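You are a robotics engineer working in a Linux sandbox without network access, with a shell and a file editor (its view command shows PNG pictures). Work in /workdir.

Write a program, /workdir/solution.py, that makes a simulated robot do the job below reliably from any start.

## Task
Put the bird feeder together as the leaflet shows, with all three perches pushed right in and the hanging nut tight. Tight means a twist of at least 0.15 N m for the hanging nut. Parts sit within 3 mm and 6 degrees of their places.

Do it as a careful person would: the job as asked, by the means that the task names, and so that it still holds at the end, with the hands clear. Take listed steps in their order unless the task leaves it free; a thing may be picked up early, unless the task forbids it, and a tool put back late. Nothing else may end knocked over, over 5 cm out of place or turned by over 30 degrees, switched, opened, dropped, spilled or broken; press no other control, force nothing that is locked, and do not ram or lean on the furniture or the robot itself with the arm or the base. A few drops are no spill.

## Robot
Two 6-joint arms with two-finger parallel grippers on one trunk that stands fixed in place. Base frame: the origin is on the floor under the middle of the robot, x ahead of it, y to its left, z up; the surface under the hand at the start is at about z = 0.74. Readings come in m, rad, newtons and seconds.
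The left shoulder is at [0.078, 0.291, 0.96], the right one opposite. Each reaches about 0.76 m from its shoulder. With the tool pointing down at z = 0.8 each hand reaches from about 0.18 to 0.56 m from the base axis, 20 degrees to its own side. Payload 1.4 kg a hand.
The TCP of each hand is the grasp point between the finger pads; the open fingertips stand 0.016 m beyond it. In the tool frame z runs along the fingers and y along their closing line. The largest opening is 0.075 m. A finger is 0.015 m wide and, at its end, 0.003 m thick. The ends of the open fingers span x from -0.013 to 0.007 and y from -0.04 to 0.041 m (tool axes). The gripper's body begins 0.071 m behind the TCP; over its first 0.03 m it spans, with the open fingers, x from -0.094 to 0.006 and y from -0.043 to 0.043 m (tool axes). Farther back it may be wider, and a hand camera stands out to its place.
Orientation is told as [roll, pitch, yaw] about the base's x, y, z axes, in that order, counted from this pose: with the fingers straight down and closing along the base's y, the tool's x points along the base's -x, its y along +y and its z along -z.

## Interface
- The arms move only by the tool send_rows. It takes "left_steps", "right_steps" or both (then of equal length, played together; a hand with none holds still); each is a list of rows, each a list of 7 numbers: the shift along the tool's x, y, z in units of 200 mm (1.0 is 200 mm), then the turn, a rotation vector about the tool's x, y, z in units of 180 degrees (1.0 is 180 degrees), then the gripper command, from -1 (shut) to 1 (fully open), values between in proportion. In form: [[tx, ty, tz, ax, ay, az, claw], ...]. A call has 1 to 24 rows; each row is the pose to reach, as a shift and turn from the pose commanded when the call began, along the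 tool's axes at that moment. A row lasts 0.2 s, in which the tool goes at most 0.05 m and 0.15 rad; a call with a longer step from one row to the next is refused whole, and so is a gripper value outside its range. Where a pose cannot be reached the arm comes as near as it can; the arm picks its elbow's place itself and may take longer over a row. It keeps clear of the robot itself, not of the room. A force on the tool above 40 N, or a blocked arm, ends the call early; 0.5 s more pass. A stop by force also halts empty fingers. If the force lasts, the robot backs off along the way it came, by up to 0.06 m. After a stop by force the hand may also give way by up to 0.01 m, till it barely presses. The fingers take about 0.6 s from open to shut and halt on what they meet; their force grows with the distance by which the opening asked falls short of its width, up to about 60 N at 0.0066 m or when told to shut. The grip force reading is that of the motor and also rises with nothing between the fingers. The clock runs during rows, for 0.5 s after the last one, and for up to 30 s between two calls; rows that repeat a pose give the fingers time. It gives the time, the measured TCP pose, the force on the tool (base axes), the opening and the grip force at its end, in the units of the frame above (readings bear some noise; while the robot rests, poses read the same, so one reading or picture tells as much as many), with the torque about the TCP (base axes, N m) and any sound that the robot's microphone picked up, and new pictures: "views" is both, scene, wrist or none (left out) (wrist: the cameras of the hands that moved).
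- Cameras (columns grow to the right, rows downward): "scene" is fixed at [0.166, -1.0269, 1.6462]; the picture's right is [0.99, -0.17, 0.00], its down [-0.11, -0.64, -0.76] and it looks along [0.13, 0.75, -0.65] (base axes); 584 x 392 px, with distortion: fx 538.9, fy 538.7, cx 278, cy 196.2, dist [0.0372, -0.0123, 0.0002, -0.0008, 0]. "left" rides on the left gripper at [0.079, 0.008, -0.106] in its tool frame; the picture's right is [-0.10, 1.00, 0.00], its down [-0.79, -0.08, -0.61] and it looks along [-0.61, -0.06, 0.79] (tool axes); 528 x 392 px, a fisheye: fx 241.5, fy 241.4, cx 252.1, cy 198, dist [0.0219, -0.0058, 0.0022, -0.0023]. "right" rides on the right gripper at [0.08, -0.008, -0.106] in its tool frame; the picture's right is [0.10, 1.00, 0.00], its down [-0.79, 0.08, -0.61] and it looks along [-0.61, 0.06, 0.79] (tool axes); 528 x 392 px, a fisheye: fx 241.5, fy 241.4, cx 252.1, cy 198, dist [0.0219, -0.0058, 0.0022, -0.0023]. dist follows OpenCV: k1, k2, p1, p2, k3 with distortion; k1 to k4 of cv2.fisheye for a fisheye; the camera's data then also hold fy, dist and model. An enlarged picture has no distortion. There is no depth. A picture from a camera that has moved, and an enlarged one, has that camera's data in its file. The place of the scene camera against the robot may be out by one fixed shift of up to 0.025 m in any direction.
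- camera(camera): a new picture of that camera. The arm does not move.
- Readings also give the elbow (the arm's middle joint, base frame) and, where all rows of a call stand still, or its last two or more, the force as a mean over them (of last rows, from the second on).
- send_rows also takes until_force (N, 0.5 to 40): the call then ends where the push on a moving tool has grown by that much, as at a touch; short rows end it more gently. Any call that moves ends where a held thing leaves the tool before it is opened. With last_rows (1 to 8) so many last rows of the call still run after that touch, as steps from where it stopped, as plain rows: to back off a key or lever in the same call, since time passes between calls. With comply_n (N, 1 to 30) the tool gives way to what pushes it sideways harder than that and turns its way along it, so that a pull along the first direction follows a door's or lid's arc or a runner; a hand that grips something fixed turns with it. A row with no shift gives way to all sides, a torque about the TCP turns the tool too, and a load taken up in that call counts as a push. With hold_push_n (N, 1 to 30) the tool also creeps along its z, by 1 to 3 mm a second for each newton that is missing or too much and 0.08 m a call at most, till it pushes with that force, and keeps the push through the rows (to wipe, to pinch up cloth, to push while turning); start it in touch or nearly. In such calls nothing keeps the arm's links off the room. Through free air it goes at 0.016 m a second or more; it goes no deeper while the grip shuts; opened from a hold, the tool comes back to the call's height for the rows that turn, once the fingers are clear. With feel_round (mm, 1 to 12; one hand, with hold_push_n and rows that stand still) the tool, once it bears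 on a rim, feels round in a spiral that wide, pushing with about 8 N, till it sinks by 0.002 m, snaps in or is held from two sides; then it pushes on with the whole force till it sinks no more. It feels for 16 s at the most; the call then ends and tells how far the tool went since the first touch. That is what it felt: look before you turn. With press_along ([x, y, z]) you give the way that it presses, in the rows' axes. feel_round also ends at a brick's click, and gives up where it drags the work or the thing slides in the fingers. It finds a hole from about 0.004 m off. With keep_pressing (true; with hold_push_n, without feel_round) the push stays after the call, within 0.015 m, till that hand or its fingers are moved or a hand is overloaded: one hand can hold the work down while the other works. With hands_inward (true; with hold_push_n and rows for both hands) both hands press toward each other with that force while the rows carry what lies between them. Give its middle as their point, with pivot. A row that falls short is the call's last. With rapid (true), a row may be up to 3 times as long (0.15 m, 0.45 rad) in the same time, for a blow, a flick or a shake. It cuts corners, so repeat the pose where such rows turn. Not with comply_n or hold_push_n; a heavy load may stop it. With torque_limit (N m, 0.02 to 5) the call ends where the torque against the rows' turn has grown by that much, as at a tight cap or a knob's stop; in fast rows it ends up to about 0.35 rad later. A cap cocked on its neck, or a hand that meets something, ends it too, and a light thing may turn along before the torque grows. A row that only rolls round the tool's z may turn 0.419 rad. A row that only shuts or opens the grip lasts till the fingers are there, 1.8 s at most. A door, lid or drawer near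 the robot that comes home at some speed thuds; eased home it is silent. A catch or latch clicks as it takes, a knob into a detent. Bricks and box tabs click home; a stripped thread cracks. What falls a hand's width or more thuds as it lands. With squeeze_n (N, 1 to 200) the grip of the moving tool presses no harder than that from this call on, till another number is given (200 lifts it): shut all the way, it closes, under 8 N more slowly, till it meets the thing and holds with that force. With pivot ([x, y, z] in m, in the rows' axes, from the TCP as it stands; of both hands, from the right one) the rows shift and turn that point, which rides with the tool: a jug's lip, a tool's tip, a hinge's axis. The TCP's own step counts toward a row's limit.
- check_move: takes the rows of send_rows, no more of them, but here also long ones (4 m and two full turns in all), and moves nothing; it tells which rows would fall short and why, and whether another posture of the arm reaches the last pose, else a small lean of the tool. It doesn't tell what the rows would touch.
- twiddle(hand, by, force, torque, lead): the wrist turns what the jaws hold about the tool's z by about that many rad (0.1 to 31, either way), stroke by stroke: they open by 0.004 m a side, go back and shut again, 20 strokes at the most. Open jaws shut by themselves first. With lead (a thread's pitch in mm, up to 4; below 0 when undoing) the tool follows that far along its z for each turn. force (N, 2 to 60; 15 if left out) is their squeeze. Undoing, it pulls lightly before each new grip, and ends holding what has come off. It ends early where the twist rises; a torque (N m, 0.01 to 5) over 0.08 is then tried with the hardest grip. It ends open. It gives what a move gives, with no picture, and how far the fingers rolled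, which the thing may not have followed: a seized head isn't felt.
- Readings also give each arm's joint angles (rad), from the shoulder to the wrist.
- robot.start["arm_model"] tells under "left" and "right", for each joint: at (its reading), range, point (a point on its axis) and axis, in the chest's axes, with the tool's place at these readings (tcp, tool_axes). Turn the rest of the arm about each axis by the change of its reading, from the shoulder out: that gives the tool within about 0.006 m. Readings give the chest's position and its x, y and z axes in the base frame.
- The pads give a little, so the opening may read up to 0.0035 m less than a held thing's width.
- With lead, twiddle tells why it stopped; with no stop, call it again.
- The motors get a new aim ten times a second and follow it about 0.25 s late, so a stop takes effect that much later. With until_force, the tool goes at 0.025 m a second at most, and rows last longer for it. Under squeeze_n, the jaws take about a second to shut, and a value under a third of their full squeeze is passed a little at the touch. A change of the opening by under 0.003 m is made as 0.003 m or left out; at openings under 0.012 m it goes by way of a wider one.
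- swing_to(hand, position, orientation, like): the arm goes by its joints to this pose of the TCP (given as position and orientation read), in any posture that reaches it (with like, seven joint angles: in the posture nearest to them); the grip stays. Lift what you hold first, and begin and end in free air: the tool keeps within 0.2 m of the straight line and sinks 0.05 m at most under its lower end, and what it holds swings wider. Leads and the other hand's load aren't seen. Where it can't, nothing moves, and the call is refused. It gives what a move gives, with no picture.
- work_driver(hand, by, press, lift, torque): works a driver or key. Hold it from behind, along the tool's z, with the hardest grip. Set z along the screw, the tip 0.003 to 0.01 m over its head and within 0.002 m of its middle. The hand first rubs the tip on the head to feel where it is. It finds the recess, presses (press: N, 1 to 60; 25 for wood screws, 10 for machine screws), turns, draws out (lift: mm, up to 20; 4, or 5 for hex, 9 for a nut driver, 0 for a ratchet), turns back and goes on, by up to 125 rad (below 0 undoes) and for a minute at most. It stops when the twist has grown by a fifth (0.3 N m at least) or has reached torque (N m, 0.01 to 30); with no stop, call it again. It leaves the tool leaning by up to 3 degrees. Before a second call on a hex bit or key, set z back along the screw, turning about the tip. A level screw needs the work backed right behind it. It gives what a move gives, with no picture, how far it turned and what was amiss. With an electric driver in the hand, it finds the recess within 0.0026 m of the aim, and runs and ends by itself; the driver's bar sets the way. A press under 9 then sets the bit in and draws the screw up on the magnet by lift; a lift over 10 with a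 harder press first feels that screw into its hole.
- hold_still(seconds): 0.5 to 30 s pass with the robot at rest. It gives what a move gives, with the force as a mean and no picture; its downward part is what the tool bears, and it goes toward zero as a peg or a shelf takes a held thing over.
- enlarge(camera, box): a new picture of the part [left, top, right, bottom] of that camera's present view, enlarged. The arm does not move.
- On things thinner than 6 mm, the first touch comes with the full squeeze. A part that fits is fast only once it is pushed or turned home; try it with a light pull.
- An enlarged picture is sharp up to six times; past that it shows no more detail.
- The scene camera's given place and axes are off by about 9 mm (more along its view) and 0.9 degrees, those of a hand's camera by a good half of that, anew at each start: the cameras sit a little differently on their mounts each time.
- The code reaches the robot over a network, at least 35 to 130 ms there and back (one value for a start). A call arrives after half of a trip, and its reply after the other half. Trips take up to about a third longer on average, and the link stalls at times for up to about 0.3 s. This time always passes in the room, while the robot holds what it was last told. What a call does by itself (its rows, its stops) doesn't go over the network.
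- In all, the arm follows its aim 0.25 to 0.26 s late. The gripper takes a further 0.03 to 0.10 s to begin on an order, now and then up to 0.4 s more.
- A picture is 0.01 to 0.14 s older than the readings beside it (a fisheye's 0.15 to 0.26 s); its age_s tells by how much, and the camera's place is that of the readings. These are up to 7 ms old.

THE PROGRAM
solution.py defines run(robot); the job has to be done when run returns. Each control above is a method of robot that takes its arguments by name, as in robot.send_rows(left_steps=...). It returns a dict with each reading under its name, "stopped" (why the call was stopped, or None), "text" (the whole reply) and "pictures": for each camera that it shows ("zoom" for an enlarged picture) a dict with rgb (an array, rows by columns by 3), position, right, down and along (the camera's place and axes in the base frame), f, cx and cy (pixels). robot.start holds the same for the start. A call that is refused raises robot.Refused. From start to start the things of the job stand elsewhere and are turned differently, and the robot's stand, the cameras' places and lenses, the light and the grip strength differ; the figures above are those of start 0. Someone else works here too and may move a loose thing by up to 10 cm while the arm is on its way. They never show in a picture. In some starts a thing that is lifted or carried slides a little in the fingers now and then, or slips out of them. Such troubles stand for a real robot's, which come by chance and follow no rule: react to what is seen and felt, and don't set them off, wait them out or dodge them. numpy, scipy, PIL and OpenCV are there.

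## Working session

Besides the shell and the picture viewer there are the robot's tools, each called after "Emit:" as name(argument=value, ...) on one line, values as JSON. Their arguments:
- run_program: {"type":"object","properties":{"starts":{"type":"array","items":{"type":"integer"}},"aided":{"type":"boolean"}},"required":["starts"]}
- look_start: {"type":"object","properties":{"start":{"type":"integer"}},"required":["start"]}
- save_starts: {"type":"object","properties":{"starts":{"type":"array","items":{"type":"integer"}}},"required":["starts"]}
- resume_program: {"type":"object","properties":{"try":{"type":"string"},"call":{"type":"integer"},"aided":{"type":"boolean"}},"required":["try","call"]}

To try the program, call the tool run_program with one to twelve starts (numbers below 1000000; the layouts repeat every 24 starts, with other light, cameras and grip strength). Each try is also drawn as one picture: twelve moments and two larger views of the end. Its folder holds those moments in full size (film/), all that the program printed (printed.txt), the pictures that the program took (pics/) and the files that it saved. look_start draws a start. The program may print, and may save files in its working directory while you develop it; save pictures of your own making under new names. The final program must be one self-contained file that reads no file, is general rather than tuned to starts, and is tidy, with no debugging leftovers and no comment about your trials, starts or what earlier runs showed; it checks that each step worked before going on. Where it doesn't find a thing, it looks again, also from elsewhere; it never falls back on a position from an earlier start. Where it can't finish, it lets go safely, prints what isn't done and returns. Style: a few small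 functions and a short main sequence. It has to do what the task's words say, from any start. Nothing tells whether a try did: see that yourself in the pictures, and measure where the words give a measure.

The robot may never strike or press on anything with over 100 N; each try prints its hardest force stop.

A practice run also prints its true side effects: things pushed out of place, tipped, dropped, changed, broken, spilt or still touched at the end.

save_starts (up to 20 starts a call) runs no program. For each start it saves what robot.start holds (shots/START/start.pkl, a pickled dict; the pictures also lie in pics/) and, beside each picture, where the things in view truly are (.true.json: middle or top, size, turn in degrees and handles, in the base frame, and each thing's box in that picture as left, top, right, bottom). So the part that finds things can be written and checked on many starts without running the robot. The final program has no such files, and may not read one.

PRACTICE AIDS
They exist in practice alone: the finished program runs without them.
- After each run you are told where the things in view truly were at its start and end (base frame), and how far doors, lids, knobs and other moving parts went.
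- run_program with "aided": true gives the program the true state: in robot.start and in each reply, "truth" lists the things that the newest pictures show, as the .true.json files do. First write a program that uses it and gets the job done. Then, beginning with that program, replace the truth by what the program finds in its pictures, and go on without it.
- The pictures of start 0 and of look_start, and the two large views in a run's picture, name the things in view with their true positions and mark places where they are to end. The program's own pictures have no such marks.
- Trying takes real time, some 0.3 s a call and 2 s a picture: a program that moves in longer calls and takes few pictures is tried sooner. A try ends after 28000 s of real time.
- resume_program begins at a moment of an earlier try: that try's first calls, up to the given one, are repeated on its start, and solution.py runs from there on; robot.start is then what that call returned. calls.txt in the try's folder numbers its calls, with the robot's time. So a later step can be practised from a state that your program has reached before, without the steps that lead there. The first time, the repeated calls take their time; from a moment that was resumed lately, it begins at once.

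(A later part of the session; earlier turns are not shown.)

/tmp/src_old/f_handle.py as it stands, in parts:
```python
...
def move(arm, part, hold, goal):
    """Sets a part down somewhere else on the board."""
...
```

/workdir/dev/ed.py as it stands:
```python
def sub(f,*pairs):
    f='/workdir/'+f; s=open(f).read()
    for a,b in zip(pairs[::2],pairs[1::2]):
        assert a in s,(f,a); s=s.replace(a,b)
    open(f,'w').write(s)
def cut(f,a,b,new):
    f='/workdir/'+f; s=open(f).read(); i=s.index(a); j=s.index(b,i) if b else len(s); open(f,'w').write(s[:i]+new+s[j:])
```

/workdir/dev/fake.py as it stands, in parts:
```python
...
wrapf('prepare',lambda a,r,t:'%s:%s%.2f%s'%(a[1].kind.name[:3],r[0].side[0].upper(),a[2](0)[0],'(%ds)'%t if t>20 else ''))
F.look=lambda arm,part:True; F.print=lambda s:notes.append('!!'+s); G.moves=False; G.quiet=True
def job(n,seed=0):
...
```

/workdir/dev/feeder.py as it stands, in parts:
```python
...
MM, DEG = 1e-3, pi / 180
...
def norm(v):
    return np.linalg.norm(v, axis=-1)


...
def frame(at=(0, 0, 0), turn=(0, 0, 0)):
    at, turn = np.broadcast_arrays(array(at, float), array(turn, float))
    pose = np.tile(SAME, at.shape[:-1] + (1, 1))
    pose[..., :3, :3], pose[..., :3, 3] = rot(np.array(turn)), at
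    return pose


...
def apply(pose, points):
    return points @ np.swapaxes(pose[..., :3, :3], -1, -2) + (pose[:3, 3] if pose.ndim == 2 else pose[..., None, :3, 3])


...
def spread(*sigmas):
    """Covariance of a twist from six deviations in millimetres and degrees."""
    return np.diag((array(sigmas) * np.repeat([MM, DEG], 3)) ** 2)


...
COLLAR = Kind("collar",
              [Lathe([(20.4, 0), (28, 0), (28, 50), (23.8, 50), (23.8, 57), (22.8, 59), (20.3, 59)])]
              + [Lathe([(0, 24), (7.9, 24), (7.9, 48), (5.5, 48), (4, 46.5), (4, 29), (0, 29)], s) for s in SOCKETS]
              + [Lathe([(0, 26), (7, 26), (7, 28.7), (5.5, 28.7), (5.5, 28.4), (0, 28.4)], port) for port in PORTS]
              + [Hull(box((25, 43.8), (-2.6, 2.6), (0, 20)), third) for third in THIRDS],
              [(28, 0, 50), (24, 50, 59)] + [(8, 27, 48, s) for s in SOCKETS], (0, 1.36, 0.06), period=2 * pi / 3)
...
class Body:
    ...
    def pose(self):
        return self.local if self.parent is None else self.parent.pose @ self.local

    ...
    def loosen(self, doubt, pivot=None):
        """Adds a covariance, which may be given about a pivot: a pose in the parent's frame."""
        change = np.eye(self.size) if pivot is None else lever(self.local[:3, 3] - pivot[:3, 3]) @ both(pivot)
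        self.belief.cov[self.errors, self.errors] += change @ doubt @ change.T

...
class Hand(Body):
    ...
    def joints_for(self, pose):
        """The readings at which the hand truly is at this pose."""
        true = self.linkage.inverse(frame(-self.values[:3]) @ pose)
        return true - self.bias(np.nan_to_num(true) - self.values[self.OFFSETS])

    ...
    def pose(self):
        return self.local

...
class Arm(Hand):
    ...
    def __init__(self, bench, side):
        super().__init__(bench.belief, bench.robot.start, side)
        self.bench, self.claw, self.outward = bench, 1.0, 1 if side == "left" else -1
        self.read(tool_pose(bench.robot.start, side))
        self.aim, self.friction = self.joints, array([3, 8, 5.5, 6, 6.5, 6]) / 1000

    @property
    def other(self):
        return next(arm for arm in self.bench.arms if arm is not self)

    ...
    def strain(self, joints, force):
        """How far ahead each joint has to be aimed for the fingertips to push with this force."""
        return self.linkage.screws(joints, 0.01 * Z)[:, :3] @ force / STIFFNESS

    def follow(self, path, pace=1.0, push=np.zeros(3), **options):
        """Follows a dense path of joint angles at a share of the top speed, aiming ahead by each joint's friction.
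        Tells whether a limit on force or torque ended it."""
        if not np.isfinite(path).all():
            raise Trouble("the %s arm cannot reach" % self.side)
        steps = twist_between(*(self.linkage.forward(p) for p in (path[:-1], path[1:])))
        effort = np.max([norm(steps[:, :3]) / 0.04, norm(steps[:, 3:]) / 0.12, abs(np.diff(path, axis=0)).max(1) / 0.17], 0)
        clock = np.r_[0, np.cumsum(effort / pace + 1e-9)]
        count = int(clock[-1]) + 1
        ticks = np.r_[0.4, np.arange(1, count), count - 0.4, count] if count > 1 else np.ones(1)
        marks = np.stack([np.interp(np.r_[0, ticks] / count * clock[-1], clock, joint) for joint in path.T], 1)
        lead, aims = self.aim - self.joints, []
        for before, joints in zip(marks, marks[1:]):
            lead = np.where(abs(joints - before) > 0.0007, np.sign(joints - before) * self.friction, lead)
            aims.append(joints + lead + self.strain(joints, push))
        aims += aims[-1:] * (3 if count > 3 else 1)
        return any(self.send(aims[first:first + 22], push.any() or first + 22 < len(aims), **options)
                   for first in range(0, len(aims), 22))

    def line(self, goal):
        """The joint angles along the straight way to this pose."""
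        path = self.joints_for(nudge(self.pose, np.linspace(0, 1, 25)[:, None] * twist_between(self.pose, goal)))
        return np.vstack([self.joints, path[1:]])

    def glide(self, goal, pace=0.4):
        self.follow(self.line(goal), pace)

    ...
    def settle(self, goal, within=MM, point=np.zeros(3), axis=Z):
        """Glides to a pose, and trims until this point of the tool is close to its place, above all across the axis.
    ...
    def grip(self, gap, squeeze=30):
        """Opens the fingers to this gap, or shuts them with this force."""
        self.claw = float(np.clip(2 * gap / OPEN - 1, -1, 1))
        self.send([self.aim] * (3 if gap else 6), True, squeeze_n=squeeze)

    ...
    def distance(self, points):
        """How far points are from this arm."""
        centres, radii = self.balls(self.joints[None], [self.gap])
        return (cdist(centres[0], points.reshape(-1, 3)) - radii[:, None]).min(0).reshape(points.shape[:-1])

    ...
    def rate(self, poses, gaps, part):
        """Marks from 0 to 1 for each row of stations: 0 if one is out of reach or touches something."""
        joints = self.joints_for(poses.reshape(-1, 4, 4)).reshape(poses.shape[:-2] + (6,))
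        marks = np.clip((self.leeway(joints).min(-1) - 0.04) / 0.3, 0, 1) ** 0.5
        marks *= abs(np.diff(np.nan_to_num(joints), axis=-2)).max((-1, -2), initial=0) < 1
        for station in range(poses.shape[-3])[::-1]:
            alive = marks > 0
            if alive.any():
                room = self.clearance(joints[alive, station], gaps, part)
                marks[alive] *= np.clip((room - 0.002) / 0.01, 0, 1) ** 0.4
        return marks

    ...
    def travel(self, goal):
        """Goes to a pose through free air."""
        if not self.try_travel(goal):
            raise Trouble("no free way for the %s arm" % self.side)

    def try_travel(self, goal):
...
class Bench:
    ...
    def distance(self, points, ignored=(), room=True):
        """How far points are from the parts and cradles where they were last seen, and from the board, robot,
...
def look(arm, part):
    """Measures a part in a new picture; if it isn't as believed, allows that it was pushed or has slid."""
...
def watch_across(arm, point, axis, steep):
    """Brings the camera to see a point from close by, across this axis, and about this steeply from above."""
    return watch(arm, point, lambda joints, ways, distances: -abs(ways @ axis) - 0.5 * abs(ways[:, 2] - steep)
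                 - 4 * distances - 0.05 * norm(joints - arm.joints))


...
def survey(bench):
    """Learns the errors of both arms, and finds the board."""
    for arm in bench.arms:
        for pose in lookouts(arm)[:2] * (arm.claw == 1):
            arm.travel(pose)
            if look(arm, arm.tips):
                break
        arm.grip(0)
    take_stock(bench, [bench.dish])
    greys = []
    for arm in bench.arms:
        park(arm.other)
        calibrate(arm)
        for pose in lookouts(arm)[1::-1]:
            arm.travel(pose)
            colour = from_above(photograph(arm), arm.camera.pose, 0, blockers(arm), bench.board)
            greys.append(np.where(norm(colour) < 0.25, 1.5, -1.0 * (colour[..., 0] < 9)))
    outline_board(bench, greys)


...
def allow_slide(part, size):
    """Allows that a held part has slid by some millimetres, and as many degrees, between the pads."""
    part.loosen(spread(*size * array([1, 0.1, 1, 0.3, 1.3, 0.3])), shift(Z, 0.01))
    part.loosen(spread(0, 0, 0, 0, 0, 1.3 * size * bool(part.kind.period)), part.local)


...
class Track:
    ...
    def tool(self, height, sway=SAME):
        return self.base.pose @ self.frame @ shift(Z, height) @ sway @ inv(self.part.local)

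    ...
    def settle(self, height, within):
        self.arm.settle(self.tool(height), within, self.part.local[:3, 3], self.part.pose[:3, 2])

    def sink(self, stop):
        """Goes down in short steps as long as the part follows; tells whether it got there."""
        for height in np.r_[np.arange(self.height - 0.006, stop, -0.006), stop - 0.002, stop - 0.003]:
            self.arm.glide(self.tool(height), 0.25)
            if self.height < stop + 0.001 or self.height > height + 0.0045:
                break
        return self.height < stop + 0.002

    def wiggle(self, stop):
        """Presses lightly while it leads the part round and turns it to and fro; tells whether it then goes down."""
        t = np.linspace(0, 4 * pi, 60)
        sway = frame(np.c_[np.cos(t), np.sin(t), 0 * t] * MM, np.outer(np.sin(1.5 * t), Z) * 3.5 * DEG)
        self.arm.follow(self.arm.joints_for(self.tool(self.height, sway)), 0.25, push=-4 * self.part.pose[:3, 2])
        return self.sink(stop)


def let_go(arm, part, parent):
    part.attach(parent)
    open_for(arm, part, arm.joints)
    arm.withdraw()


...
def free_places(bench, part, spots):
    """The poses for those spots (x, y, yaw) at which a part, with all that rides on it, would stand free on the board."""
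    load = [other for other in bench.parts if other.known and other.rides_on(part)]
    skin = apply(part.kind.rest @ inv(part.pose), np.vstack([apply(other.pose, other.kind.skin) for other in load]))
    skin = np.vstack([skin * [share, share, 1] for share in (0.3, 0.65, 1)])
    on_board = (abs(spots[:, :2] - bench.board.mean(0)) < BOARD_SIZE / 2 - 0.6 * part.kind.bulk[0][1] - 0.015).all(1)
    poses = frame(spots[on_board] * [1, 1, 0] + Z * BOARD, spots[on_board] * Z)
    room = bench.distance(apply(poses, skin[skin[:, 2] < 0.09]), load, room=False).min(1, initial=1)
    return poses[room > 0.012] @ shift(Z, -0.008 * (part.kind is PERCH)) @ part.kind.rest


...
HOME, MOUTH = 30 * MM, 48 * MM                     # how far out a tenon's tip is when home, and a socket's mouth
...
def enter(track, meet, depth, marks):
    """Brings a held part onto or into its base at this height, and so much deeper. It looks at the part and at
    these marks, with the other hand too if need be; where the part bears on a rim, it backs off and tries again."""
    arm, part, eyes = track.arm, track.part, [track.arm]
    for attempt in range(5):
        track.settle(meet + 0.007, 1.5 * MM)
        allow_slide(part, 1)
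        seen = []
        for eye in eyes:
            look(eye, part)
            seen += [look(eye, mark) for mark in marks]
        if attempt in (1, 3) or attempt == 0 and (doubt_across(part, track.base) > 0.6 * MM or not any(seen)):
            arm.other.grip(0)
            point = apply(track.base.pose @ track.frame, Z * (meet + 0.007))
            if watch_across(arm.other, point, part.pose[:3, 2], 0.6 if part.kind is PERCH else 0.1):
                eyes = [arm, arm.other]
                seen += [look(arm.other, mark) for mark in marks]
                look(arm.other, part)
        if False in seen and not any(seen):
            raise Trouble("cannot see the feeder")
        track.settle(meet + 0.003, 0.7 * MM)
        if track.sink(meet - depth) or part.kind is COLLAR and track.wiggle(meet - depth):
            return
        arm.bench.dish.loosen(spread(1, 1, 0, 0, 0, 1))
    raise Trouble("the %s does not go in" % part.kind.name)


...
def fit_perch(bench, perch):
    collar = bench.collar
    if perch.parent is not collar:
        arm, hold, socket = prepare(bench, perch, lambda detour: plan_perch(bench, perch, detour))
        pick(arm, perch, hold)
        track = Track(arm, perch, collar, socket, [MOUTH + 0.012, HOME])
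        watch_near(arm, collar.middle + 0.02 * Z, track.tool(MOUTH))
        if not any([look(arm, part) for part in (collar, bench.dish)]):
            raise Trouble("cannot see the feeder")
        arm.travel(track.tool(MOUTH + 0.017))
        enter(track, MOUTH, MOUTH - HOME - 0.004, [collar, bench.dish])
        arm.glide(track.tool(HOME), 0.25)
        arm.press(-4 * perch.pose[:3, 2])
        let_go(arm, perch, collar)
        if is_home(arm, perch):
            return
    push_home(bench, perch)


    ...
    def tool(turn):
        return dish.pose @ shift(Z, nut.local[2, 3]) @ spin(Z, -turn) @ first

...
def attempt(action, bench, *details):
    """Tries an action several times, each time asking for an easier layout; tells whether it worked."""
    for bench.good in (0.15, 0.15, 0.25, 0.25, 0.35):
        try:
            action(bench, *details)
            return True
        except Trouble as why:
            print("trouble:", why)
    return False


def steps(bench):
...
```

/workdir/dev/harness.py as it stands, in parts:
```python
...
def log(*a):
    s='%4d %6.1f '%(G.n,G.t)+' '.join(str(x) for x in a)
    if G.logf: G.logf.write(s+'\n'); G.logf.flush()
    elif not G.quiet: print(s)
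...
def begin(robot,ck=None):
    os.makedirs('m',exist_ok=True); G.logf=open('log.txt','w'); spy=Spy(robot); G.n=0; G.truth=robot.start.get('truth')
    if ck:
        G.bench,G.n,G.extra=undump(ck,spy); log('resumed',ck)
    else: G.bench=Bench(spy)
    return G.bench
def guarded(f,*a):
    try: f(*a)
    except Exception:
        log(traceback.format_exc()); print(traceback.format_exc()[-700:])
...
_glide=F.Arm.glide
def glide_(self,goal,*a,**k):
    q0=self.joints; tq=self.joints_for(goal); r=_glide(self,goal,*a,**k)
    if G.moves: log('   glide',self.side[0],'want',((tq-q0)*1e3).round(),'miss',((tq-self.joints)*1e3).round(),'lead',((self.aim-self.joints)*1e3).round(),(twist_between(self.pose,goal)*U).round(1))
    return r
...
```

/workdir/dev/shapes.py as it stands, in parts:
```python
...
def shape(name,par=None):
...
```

```bash
cd /workdir; python3 - <<'E'
import sys; sys.path.insert(0,'dev'); from ed import *
sub('d_arm.py','''        self.aim, self.friction = self.joints, array([3, 8, 5.5, 6, 6.5, 6]) / 1000
''','''        self.aim, self.friction = self.joints, array([3, 8, 5.5, 6, 6.5, 6]) / 1000
        self.shunned = []                          # postures in which the present step went wrong
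''',
'''    def follow(self, path, pace=1.0, push=np.zeros(3), **options):
        """Follows a dense path of joint angles at a share of the top speed, aiming ahead by each joint's friction.
        Tells whether a limit on force or torque ended it."""''',
'''    def follow(self, path, pace=1.0, push=None, rows=1, **options):
        """Follows a dense path of joint angles at a share of the top speed, aiming ahead by each joint's friction.
        Where it is to touch something, `push` is the force on that. Tells whether a limit ended the move."""''',
'''count = int(clock[-1]) + 1''','''count = max(int(clock[-1]) + 1, rows)''',
'''            aims.append(joints + lead + self.strain(joints, push))''','''            aims.append(joints + lead + (0 if push is None else self.strain(joints, push)))''',
'''push.any() or first + 22''','''push is not None or first + 22''',
'''    def glide(self, goal, pace=0.4):
        self.follow(self.line(goal), pace)''','''    def glide(self, goal, pace=0.4, push=None):
        self.follow(self.line(goal), pace, push)''',
'''        for station in range(poses.shape[-3])[::-1]:''','''        for posture in self.shunned:
            marks *= 1 - 0.85 * np.exp(-(norm(np.nan_to_num(joints) - posture).min(-1) / 0.4) ** 2)
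        for station in range(poses.shape[-3])[::-1]:''',
'''        if not self.try_travel(goal):
            raise''','''        if not self.try_travel(goal):
            self.shunned.append(np.nan_to_num(self.joints_for(goal)))
            raise''')
sub('f_handle.py','''self.arm.glide(self.tool(height), 0.25)
            if self.height''','''self.arm.glide(self.tool(height), 0.25, 0 * Z)
            if self.height''')
cut('f_handle.py','    def wiggle(self, stop):','def let_go','''    def wiggle(self, stop):
        """Presses lightly while it leads the part round in a spiral, and turns a keyed one to and fro;
        tells whether the part then goes down."""
        t = np.linspace(0, 1, 100)
        spiral = 2.5 * MM * np.sin(pi * t ** 1.5) * np.exp(8j * pi * t)
        sway = frame(np.c_[spiral.real, spiral.imag, 0 * t], np.outer(np.sin(6 * pi * t), Z) * 3.5 * DEG * (self.part.kind is COLLAR))
        self.arm.follow(self.arm.joints_for(self.tool(self.height, sway)), 0.25, -3.5 * self.part.pose[:3, 2], rows=28)
        return self.sink(stop)


''')
sub('f_handle.py','''    room = bench.distance(apply(poses, skin[skin[:, 2] < 0.09]), load, room=False).min(1, initial=1)
''','''    standing = apply(poses, skin[skin[:, 2] < 0.09])
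    room = np.minimum(bench.distance(standing, load, room=False), bench.distance(standing + 0.03 * Z, load)).min(1, initial=1)
''')
sub('g_perch.py',"if track.sink(meet - depth) or part.kind is COLLAR and track.wiggle(meet - depth):","if track.sink(meet - depth) or track.wiggle(meet - depth):",
"arm.glide(track.tool(HOME), 0.25)","arm.glide(track.tool(HOME), 0.25, 0 * Z)")
sub('h_job.py','''    for bench.good in (0.15, 0.15, 0.25, 0.25, 0.35):
''','''    for arm in bench.arms:
        arm.shunned = []
    for bench.good in (0.15, 0.15, 0.25, 0.25, 0.35):
''','''            print("trouble:", why)
''','''            print("trouble:", why)
            for arm in bench.arms:
                arm.shunned.append(arm.joints)
''')
E
python3 build.py; cat dev/ed.py; grep -n "def run" -A3 dev/feeder.py | head; cat > dev/exp_wig.py <<'E'
import sys; sys.path.insert(0,'/workdir/dev')
import full
from full import *
def trials(track,meet,depth,marks):
    arm,part=track.arm,track.part; base=track.frame; eyes=[arm]
    up=(track.base.pose@base)[2,:3]; side=np.cross(up,Z)
    offs=[(0,0),(0,0),(0,-1.5),(1.5,0),(0,1.5),(-1.5,0),(0,-2.5),(2.5,0),(0,2.5),(-2.5,0),(0,0),(1,-1),(-1,-1),(0,0)]
    for k,(a,b) in enumerate(offs):
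        track.frame=base; track.settle(meet+.007,1.5*MM); F.allow_slide(part,1)
        if k==1:
            arm.other.grip(0); F.watch_across(arm.other,apply(track.base.pose@base,Z*(meet+.007)),part.pose[:3,2],.6); eyes=[arm,arm.other]
        for e in eyes:
            F.look(e,part); F.look(e,marks[0])
        track.frame=base@frame((a*side+b*up)*MM)
        track.settle(meet+.003,.7*MM)
        r1=track.sink(meet-depth); r2=None if r1 else track.wiggle(meet-depth)
        log('TRIAL',k,(a,b),r1,r2,(arm.friction*1e3).round(1))
        arm.bench.dish.loosen(spread(.7,.7,0,0,0,.7))
        if r1 or r2: arm.glide(track.tool(meet+.007),.25)
    track.frame=base
    return _enter(track,meet,depth,marks)
_enter=F.enter; F.enter=trials
def main(robot):
    b=begin(robot,glob.glob('/workdir/runs/061*/ck_s2.pkl')[0])
    for a in b.arms: a.shunned=[]
    guarded(job,b,2,3)
E
cat > solution.py <<'E'
import sys; sys.path.insert(0,'/workdir/dev')
import exp_wig
def run(robot): exp_wig.main(robot)
E
python3 -c "import solution"
```

```text
def sub(f,*pairs):
    f='/workdir/'+f; s=open(f).read()
    for a,b in zip(pairs[::2],pairs[1::2]):
        assert a in s,(f,a); s=s.replace(a,b)
    open(f,'w').write(s)
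def cut(f,a,b,new):
    f='/workdir/'+f; s=open(f).read(); i=s.index(a); j=s.index(b,i) if b else len(s); open(f,'w').write(s[:i]+new+s[j:])
1766:def run(robot):
1767-    bench = Bench(robot)
1768-    ready = attempt(survey, bench) and attempt(find_parts, bench)
1769-    to_do = steps(bench)
Traceback (most recent call last):
  File "<stdin>", line 2, in <module>
  File "/workdir/dev/ed.py", line 2, in sub
    f='/workdir/'+f; s=open(f).read()
                       ~~~~^^^
FileNotFoundError: [Errno 2] No such file or directory: '/workdir/d_arm.py'
```

```bash
cd /workdir; sed -i "s|f='/workdir/'+f;|f='/workdir/'+('' if '/' in f else 'src/')+f;|" dev/ed.py; python3 - <<'E'
import sys; sys.path.insert(0,'dev'); from ed import *
sub('d_arm.py','''        self.aim, self.friction = self.joints, array([3, 8, 5.5, 6, 6.5, 6]) / 1000
''','''        self.aim, self.friction = self.joints, array([3, 8, 5.5, 6, 6.5, 6]) / 1000
        self.shunned = []                          # postures in which the present step went wrong
''',
'''    def follow(self, path, pace=1.0, push=np.zeros(3), **options):
        """Follows a dense path of joint angles at a share of the top speed, aiming ahead by each joint's friction.
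        Tells whether a limit on force or torque ended it."""''',
'''    def follow(self, path, pace=1.0, push=None, rows=1, **options):
        """Follows a dense path of joint angles at a share of the top speed, aiming ahead by each joint's friction.
        Where it is to touch something, `push` is the force on that. Tells whether a limit ended the move."""''',
'''count = int(clock[-1]) + 1''','''count = max(int(clock[-1]) + 1, rows)''',
'''            aims.append(joints + lead + self.strain(joints, push))''','''            aims.append(joints + lead + (0 if push is None else self.strain(joints, push)))''',
'''push.any() or first + 22''','''push is not None or first + 22''',
'''    def glide(self, goal, pace=0.4):
        self.follow(self.line(goal), pace)''','''    def glide(self, goal, pace=0.4, push=None):
        self.follow(self.line(goal), pace, push)''',
'''        for station in range(poses.shape[-3])[::-1]:''','''        for posture in self.shunned:
            marks *= 1 - 0.85 * np.exp(-(norm(np.nan_to_num(joints) - posture).min(-1) / 0.4) ** 2)
        for station in range(poses.shape[-3])[::-1]:''',
'''        if not self.try_travel(goal):
            raise''','''        if not self.try_travel(goal):
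            self.shunned.append(np.nan_to_num(self.joints_for(goal)))
            raise''')
sub('f_handle.py','''self.arm.glide(self.tool(height), 0.25)
            if self.height''','''self.arm.glide(self.tool(height), 0.25, 0 * Z)
            if self.height''')
cut('f_handle.py','    def wiggle(self, stop):','def let_go','''    def wiggle(self, stop):
        """Presses lightly while it leads the part round in a spiral, and turns a keyed one to and fro;
        tells whether the part then goes down."""
        t = np.linspace(0, 1, 100)
        spiral = 2.5 * MM * np.sin(pi * t ** 1.5) * np.exp(8j * pi * t)
        turns = np.sin(6 * pi * t) * 3.5 * DEG * (self.part.kind is COLLAR)
        poses = self.tool(self.height, frame(np.c_[spiral.real, spiral.imag, 0 * t], np.outer(turns, Z)))
        self.arm.follow(self.arm.joints_for(poses), 0.25, -3.5 * self.part.pose[:3, 2], rows=28)
        return self.sink(stop)


''')
sub('f_handle.py','''    room = bench.distance(apply(poses, skin[skin[:, 2] < 0.09]), load, room=False).min(1, initial=1)
    return poses[room > 0.012]''','''    standing = apply(poses, skin[skin[:, 2] < 0.09])
    room = np.minimum(bench.distance(standing, load, room=False), bench.distance(standing + 0.03 * Z, load))
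    return poses[room.min(1, initial=1) > 0.012]''')
sub('g_perch.py',"if track.sink(meet - depth) or part.kind is COLLAR and track.wiggle(meet - depth):","if track.sink(meet - depth) or track.wiggle(meet - depth):",
"arm.glide(track.tool(HOME), 0.25)","arm.glide(track.tool(HOME), 0.25, 0 * Z)")
sub('h_job.py','''    for bench.good in (0.15, 0.15, 0.25, 0.25, 0.35):
''','''    for arm in bench.arms:
        arm.shunned = []
    for bench.good in (0.15, 0.15, 0.25, 0.25, 0.35):
''','''            print("trouble:", why)
''','''            print("trouble:", why)
            for arm in bench.arms:
                arm.shunned.append(arm.joints)
''')
sub('dev/harness.py',"_glide(self,goal,*a,**k)","_glide(self,goal,*a,**k)")
sub('dev/fake.py',"F.look=lambda arm,part:True;","F.look=lambda arm,part:True; F.find_lugs=lambda arm:None;")
E
python3 build.py; python3 -c "import solution"; (nohup python3 dev/fake.py $(seq 0 23) > /tmp/fake_a.txt 2>&1 &) ; sleep 1
```

```text
(no output)
```

Emit:
resume_program(try="061_start64", call=199)

```text
start 64: the program ran to its end; ended at 830 s after 409 calls; force stops 0; side effects: bf perch0 is still touched; picture: runs/062_start64/film.png
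truly, at the start (base frame, m): feeder dish middle [0.252, 0.068, 0.84], turned -42.0 degrees; seed cone middle [0.244, 0.321, 0.762], turned 158.0 degrees; port collar middle [0.449, 0.221, 0.778], turned 99.0 degrees; perch middle [0.263, -0.094, 0.763], turned -90.0 degrees; perch middle [0.263, -0.154, 0.763], turned -90.0 degrees; perch middle [0.262, -0.214, 0.763], turned -90.0 degrees; seed tube middle [0.381, 0.42, 0.791], turned -155.0 degrees; feeder roof middle [0.447, -0.11, 0.765], turned 99.0 degrees; hanging nut middle [0.294, -0.253, 0.758], turned -88.0 degrees; bird feeder parts board middle [0.333, 0.076, 0.751], turned -90.0 degrees; bird feeder leaflet middle [0.645, 0.135, 0.873], turned -96.0 degrees
truly, at the end (base frame, m): feeder dish middle [0.439, -0.005, 0.84], turned -92.0 degrees; port collar middle [0.443, -0.012, 0.792], turned 28.0 degrees; perch middle [0.338, -0.032, 0.764], turned -119.0 degrees; perch middle [0.263, -0.154, 0.763], turned -90.0 degrees; perch middle [0.262, -0.214, 0.763], turned -90.0 degrees; seed tube middle [0.381, 0.419, 0.791], turned -155.0 degrees; feeder roof middle [0.449, -0.124, 0.765], turned 98.0 degrees; hanging nut middle [0.294, -0.253, 0.758], turned -88.0 degrees; bird feeder parts board middle [0.333, 0.075, 0.751], turned -90.0 degrees; sponge middle [0.485, -0.605, 0.896]; bird feeder leaflet middle [0.645, 0.135, 0.873], turned -96.0 degrees; coffee bean beaker middle [0.34, -0.7, 0.92], turned 90.0 degrees
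568 trouble: the perch does not go in
571 trouble: the arms are in each other's way
586 trouble: a move was refused: row 1 steps farther than a row can; nothing moved
596 trouble: a move was refused: row 1 steps farther than a row can; nothing moved
600 trouble: a move was refused: row 1 steps farther than a row can; nothing moved
600 not done: perch
600 trouble: a move was refused: row 1 steps farther than a row can; nothing moved
600 trouble: a move was refused: row 1 steps farther than a row can; nothing moved
600 trouble: a move was refused: row 1 steps farther than a row can; nothing moved
600 trouble: a move was refused: row 1 steps farther than a row can; nothing moved
600 trouble: a move was refused: row 1 steps farther than a row can; nothing moved
```

```bash
cd /workdir; ls runs | tail -3; grep -E 'TRIAL|!!|REFUSED|reply' runs/062_start64/log.txt | cut -c1-220 | head -50; cat /tmp/fake_a.txt | cut -c1-330
```

```text
060_start7
061_start64
062_start64
 268  436.3 TRIAL 0 (0, 0) True None [ 4.2 11.2  9.1  8.5  8.9  6. ]
 282  454.1 TRIAL 1 (0, 0) True None [ 4.2 11.2  9.1  8.4  8.9  6. ]
 296  472.1 TRIAL 2 (0, -1.5) False False [ 4.2 11.7  9.1  8.4  9.   6.4]
 313  493.1 TRIAL 3 (1.5, 0) False False [ 4.3 11.6  8.8  9.   9.7  6.4]
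 330  508.2 TRIAL 4 (0, 1.5) True None [ 4.4 11.9  8.5  8.2  9.2  5.2]
 342  524.0 TRIAL 5 (-1.5, 0) False False [ 4.3 11.9  8.5  7.3  9.2  5.2]
 358  543.3 TRIAL 6 (0, -2.5) False False [ 4.3 11.8  8.1  7.5  9.4  5.7]
 368  551.9 TRIAL 7 (2.5, 0) True None [ 4.1 12.1  8.4  7.5  9.   6.7]
 384  566.4 TRIAL 8 (0, 2.5) True None [ 4.2 12.1  8.4  6.5  9.3  6.7]
 402  588.0 TRIAL 9 (-2.5, 0) False False [ 4.1 13.9  8.4  5.4  9.4  5.8]
 416  607.3 TRIAL 10 (0, 0) False True [ 4.  13.6  8.1  5.8  9.4  5.6]
 429  624.5 TRIAL 11 (1, -1) False False [ 4.  13.6  8.1  5.8  9.4  5.5]
 444  643.4 TRIAL 12 (-1, -1) False False [ 4.3 13.6  7.7  6.6  9.7  6. ]
 462  665.0 TRIAL 13 (0, 0) False False [ 4.2 14.   7.6  7.3  9.7  5.8]
 568  786.6 !! trouble: the perch does not go in
 570  787.9   reply send_rows None ["right hand out of reach, approached as far as the arm can: row 1 (row 1: the arm can't take that pose from this posture; short by 0.01 m and 0.017 rad)"]
 571  791.7   reply send_rows None ['left hand out of reach, approached as far as the arm can: row 16 (row 16: the arm would meet the other arm; short by 0.012 m and 0.07 rad)', 'the left forearm leant on something, up t
 571  791.7 !! trouble: the arms are in each other's way
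 586  815.2 REFUSED send_rows row 1 steps farther than a row can; nothing moved
 586  815.2 !! trouble: a move was refused: row 1 steps farther than a row can; nothing moved
 596  815.2 REFUSED send_rows row 1 steps farther than a row can; nothing moved
 596  815.2 !! trouble: a move was refused: row 1 steps farther than a row can; nothing moved
 600  815.2 REFUSED send_rows row 1 steps farther than a row can; nothing moved
 600  815.2 !! trouble: a move was refused: row 1 steps farther than a row can; nothing moved
 600  815.2 !! not done: perch
 600  815.2 REFUSED send_rows row 1 steps farther than a row can; nothing moved
 600  815.2 !! trouble: a move was refused: row 1 steps farther than a row can; nothing moved
 600  815.2 REFUSED send_rows row 1 steps farther than a row can; nothing moved
 600  815.2 !! trouble: a move was refused: row 1 steps farther than a row can; nothing moved
 600  815.2 REFUSED send_rows row 1 steps farther than a row can; nothing moved
 600  815.2 !! trouble: a move was refused: row 1 steps farther than a row can; nothing moved
 600  815.2 REFUSED send_rows row 1 steps farther than a row can; nothing moved
 600  815.2 !! trouble: a move was refused: row 1 steps farther than a row can; nothing moved
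 600  815.2 REFUSED send_rows row 1 steps farther than a row can; nothing moved
 600  815.2 !! trouble: a move was refused: row 1 steps farther than a row can; nothing moved
0 con:L0.41 col:L0.65 per:R0.23 [dish>0.39,0.10] per:R0.25(22s) [dish>0.45,0.06] per:R0.25 tub:L1.00 [dish>0.34,-0.07] roo:R0.75(30s) nut:R0.34 turn:0.60 | 339 calls 76s
1 con:L0.30 [dish>0.32,0.33] col:L0.58 per:R0.25 [dish>0.43,0.06] per:R0.25(22s) per:R0.23 tub:L1.00 [dish>0.30,0.23] roo:L0.75(22s) nut:R0.41 turn:0.77 | 352 calls 60s
2 con:L0.38 col:L0.31 per:R0.46 per:L0.26 [dish>0.33,-0.05] per:R0.46 tub:L1.00 roo:R0.75 nut:R0.36 turn:0.66 | 310 calls 20s
3 con:L0.34 [dish>0.37,0.25] col:L0.59 per:R0.45 per:L0.37 [dish>0.38,-0.01] per:R0.46 tub:L1.00 roo:R0.71 [nut>0.47,-0.24] nut:R0.41 turn:0.72 | 340 calls 32s
4 con:L0.26 col:L0.44 per:L0.25 per:R0.23 [dish>0.45,-0.01] per:R0.25 tub:L1.00 [dish>0.32,-0.05] roo:R0.75(32s) nut:R0.36 turn:0.78 | 329 calls 52s
5 [dish>0.28,-0.01] [cone>0.39,-0.04] con:R0.41 col:L0.48 per:L0.25 per:R0.20 [dish>0.39,0.26] per:R0.25 tub:L1.00 roo:L0.69 nut:R0.45 turn:0.85 | 344 calls 45s
6 con:R0.41 col:L0.21 per:R0.45 per:L0.30 [dish>0.43,0.02] per:R0.46 tub:L1.00 [dish>0.35,-0.06] roo:R0.75(23s) [nut>0.30,-0.28] nut:R0.41 turn:0.78 | 347 calls 52s
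7 [dish>0.43,0.27] con:L0.41 col:L0.54 per:R0.33 per:R0.17 [dish>0.47,0.02] per:R0.46 tub:L1.00 [dish>0.43,0.25] roo:L0.58 [nut>0.55,-0.38] nut:R0.46 turn:0.56 | 359 calls 39s
8 con:L0.33 col:L0.26 per:L0.25 per:R0.25 [dish>0.48,0.13] per:R0.25 tub:L1.00 [dish>0.33,0.34] roo:L0.75(32s) [nut>0.38,-0.23] !!there is no room or reach for the nut(stack) [nut>0.37,-0.05] nut:L0.36 turn:0.85 | 361 calls 70s
9 con:L0.41 col:L0.57 per:R0.25 per:L0.25 [dish>0.44,0.04] per:R0.25 tub:L1.00 [dish>0.30,-0.05] roo:R0.75(29s) nut:R0.37 turn:0.70 | 317 calls 48s
10 con:L0.42 col:L0.58 per:R0.34 per:L0.17 [dish>0.40,-0.06] per:R0.34 tub:L1.00 roo:R0.75 nut:R0.41 turn:0.30 | 305 calls 16s
11 con:L0.32 col:L0.16 per:L0.25 per:R0.25 [dish>0.28,0.17] per:L0.25 tub:L1.00 roo:L0.71 nut:R0.34 turn:0.85 | 325 calls 21s
12 con:R0.41 col:L0.49 per:L0.25 per:R0.23 [dish>0.41,-0.12] per:R0.25 tub:L1.00 roo:R0.75 [nut>0.37,-0.37] nut:R0.41 turn:0.73 | 327 calls 30s
13 con:R0.29 [dish>0.38,0.23] col:L0.66 per:R0.38 per:R0.20 [dish>0.42,0.01] per:R0.46 tub:L1.00 [dish>0.40,-0.07] roo:R0.69 [nut>0.39,0.07] nut:R0.41 turn:0.57 | 357 calls 52s
14 con:L0.15 [dish>0.41,0.14] col:L0.46 per:R0.45 per:L0.37 [dish>0.46,0.07] per:R0.45 tub:L1.00 [dish>0.38,0.16] roo:R0.69 nut:R0.38 turn:0.35 | 345 calls 31s
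15 con:L0.41 col:L0.22 per:L0.20 per:R0.19 per:R0.18 tub:L1.00 roo:R0.75 nut:R0.41 turn:0.73 | 299 calls 9s
16 con:L0.41 col:L0.65 per:L0.15(100s) [dish>0.26,0.21] per:L0.21 [dish>0.41,0.06] per:R0.21 tub:L1.00 roo:L0.71 [nut>0.35,-0.13] nut:R0.41 turn:0.50 | 337 calls 145s
17 con:L0.36 col:L0.43 per:L0.21 per:R0.21 [dish>0.43,0.03] per:R0.21 tub:L1.00 [dish>0.30,-0.02] roo:R0.75(26s) nut:R0.40 turn:0.72 | 333 calls 49s
18 con:L0.18 [dish>0.33,0.19] col:L0.58 per:R0.45 [dish>0.45,0.01] per:R0.46(20s) [dish>0.44,-0.07] per:R0.45 tub:L1.00 roo:R0.75 [nut>0.29,0.05] nut:L0.41 turn:0.64 | 366 calls 63s
19 con:L0.23 [dish>0.46,0.25] col:L0.58 per:L0.42 per:L0.32 [dish>0.44,0.01] per:R0.46 tub:L1.00 [dish>0.37,-0.07] roo:R0.66 nut:R0.41 turn:0.72 | 342 calls 42s
20 con:L0.41 col:L0.65 [dish>0.42,0.07] per:L0.21(25s) per:R0.20 per:R0.20 tub:L1.00 roo:R0.71 nut:R0.35 turn:0.36 | 308 calls 36s
21 con:L0.41 col:L0.53 per:L0.45 per:R0.38 per:R0.32 tub:L1.00 roo:R0.71 [nut>0.45,-0.24] nut:R0.41 turn:0.45 | 311 calls 21s
22 con:R0.38 col:L0.33 per:R0.20 [dish>0.42,-0.09] per:R0.25(23s) [dish>0.42,-0.12] per:R0.25 tub:L1.00 roo:R0.75 nut:R0.35 turn:0.42 | 321 calls 46s
23 [dish>0.38,-0.02] con:L0.33 col:L0.24 per:R0.45 per:R0.18 [dish>0.49,-0.07] per:R0.46 tub:L1.00 [dish>0.39,-0.08] roo:R0.71 nut:R0.35 turn:0.73 | 342 calls 38s
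```

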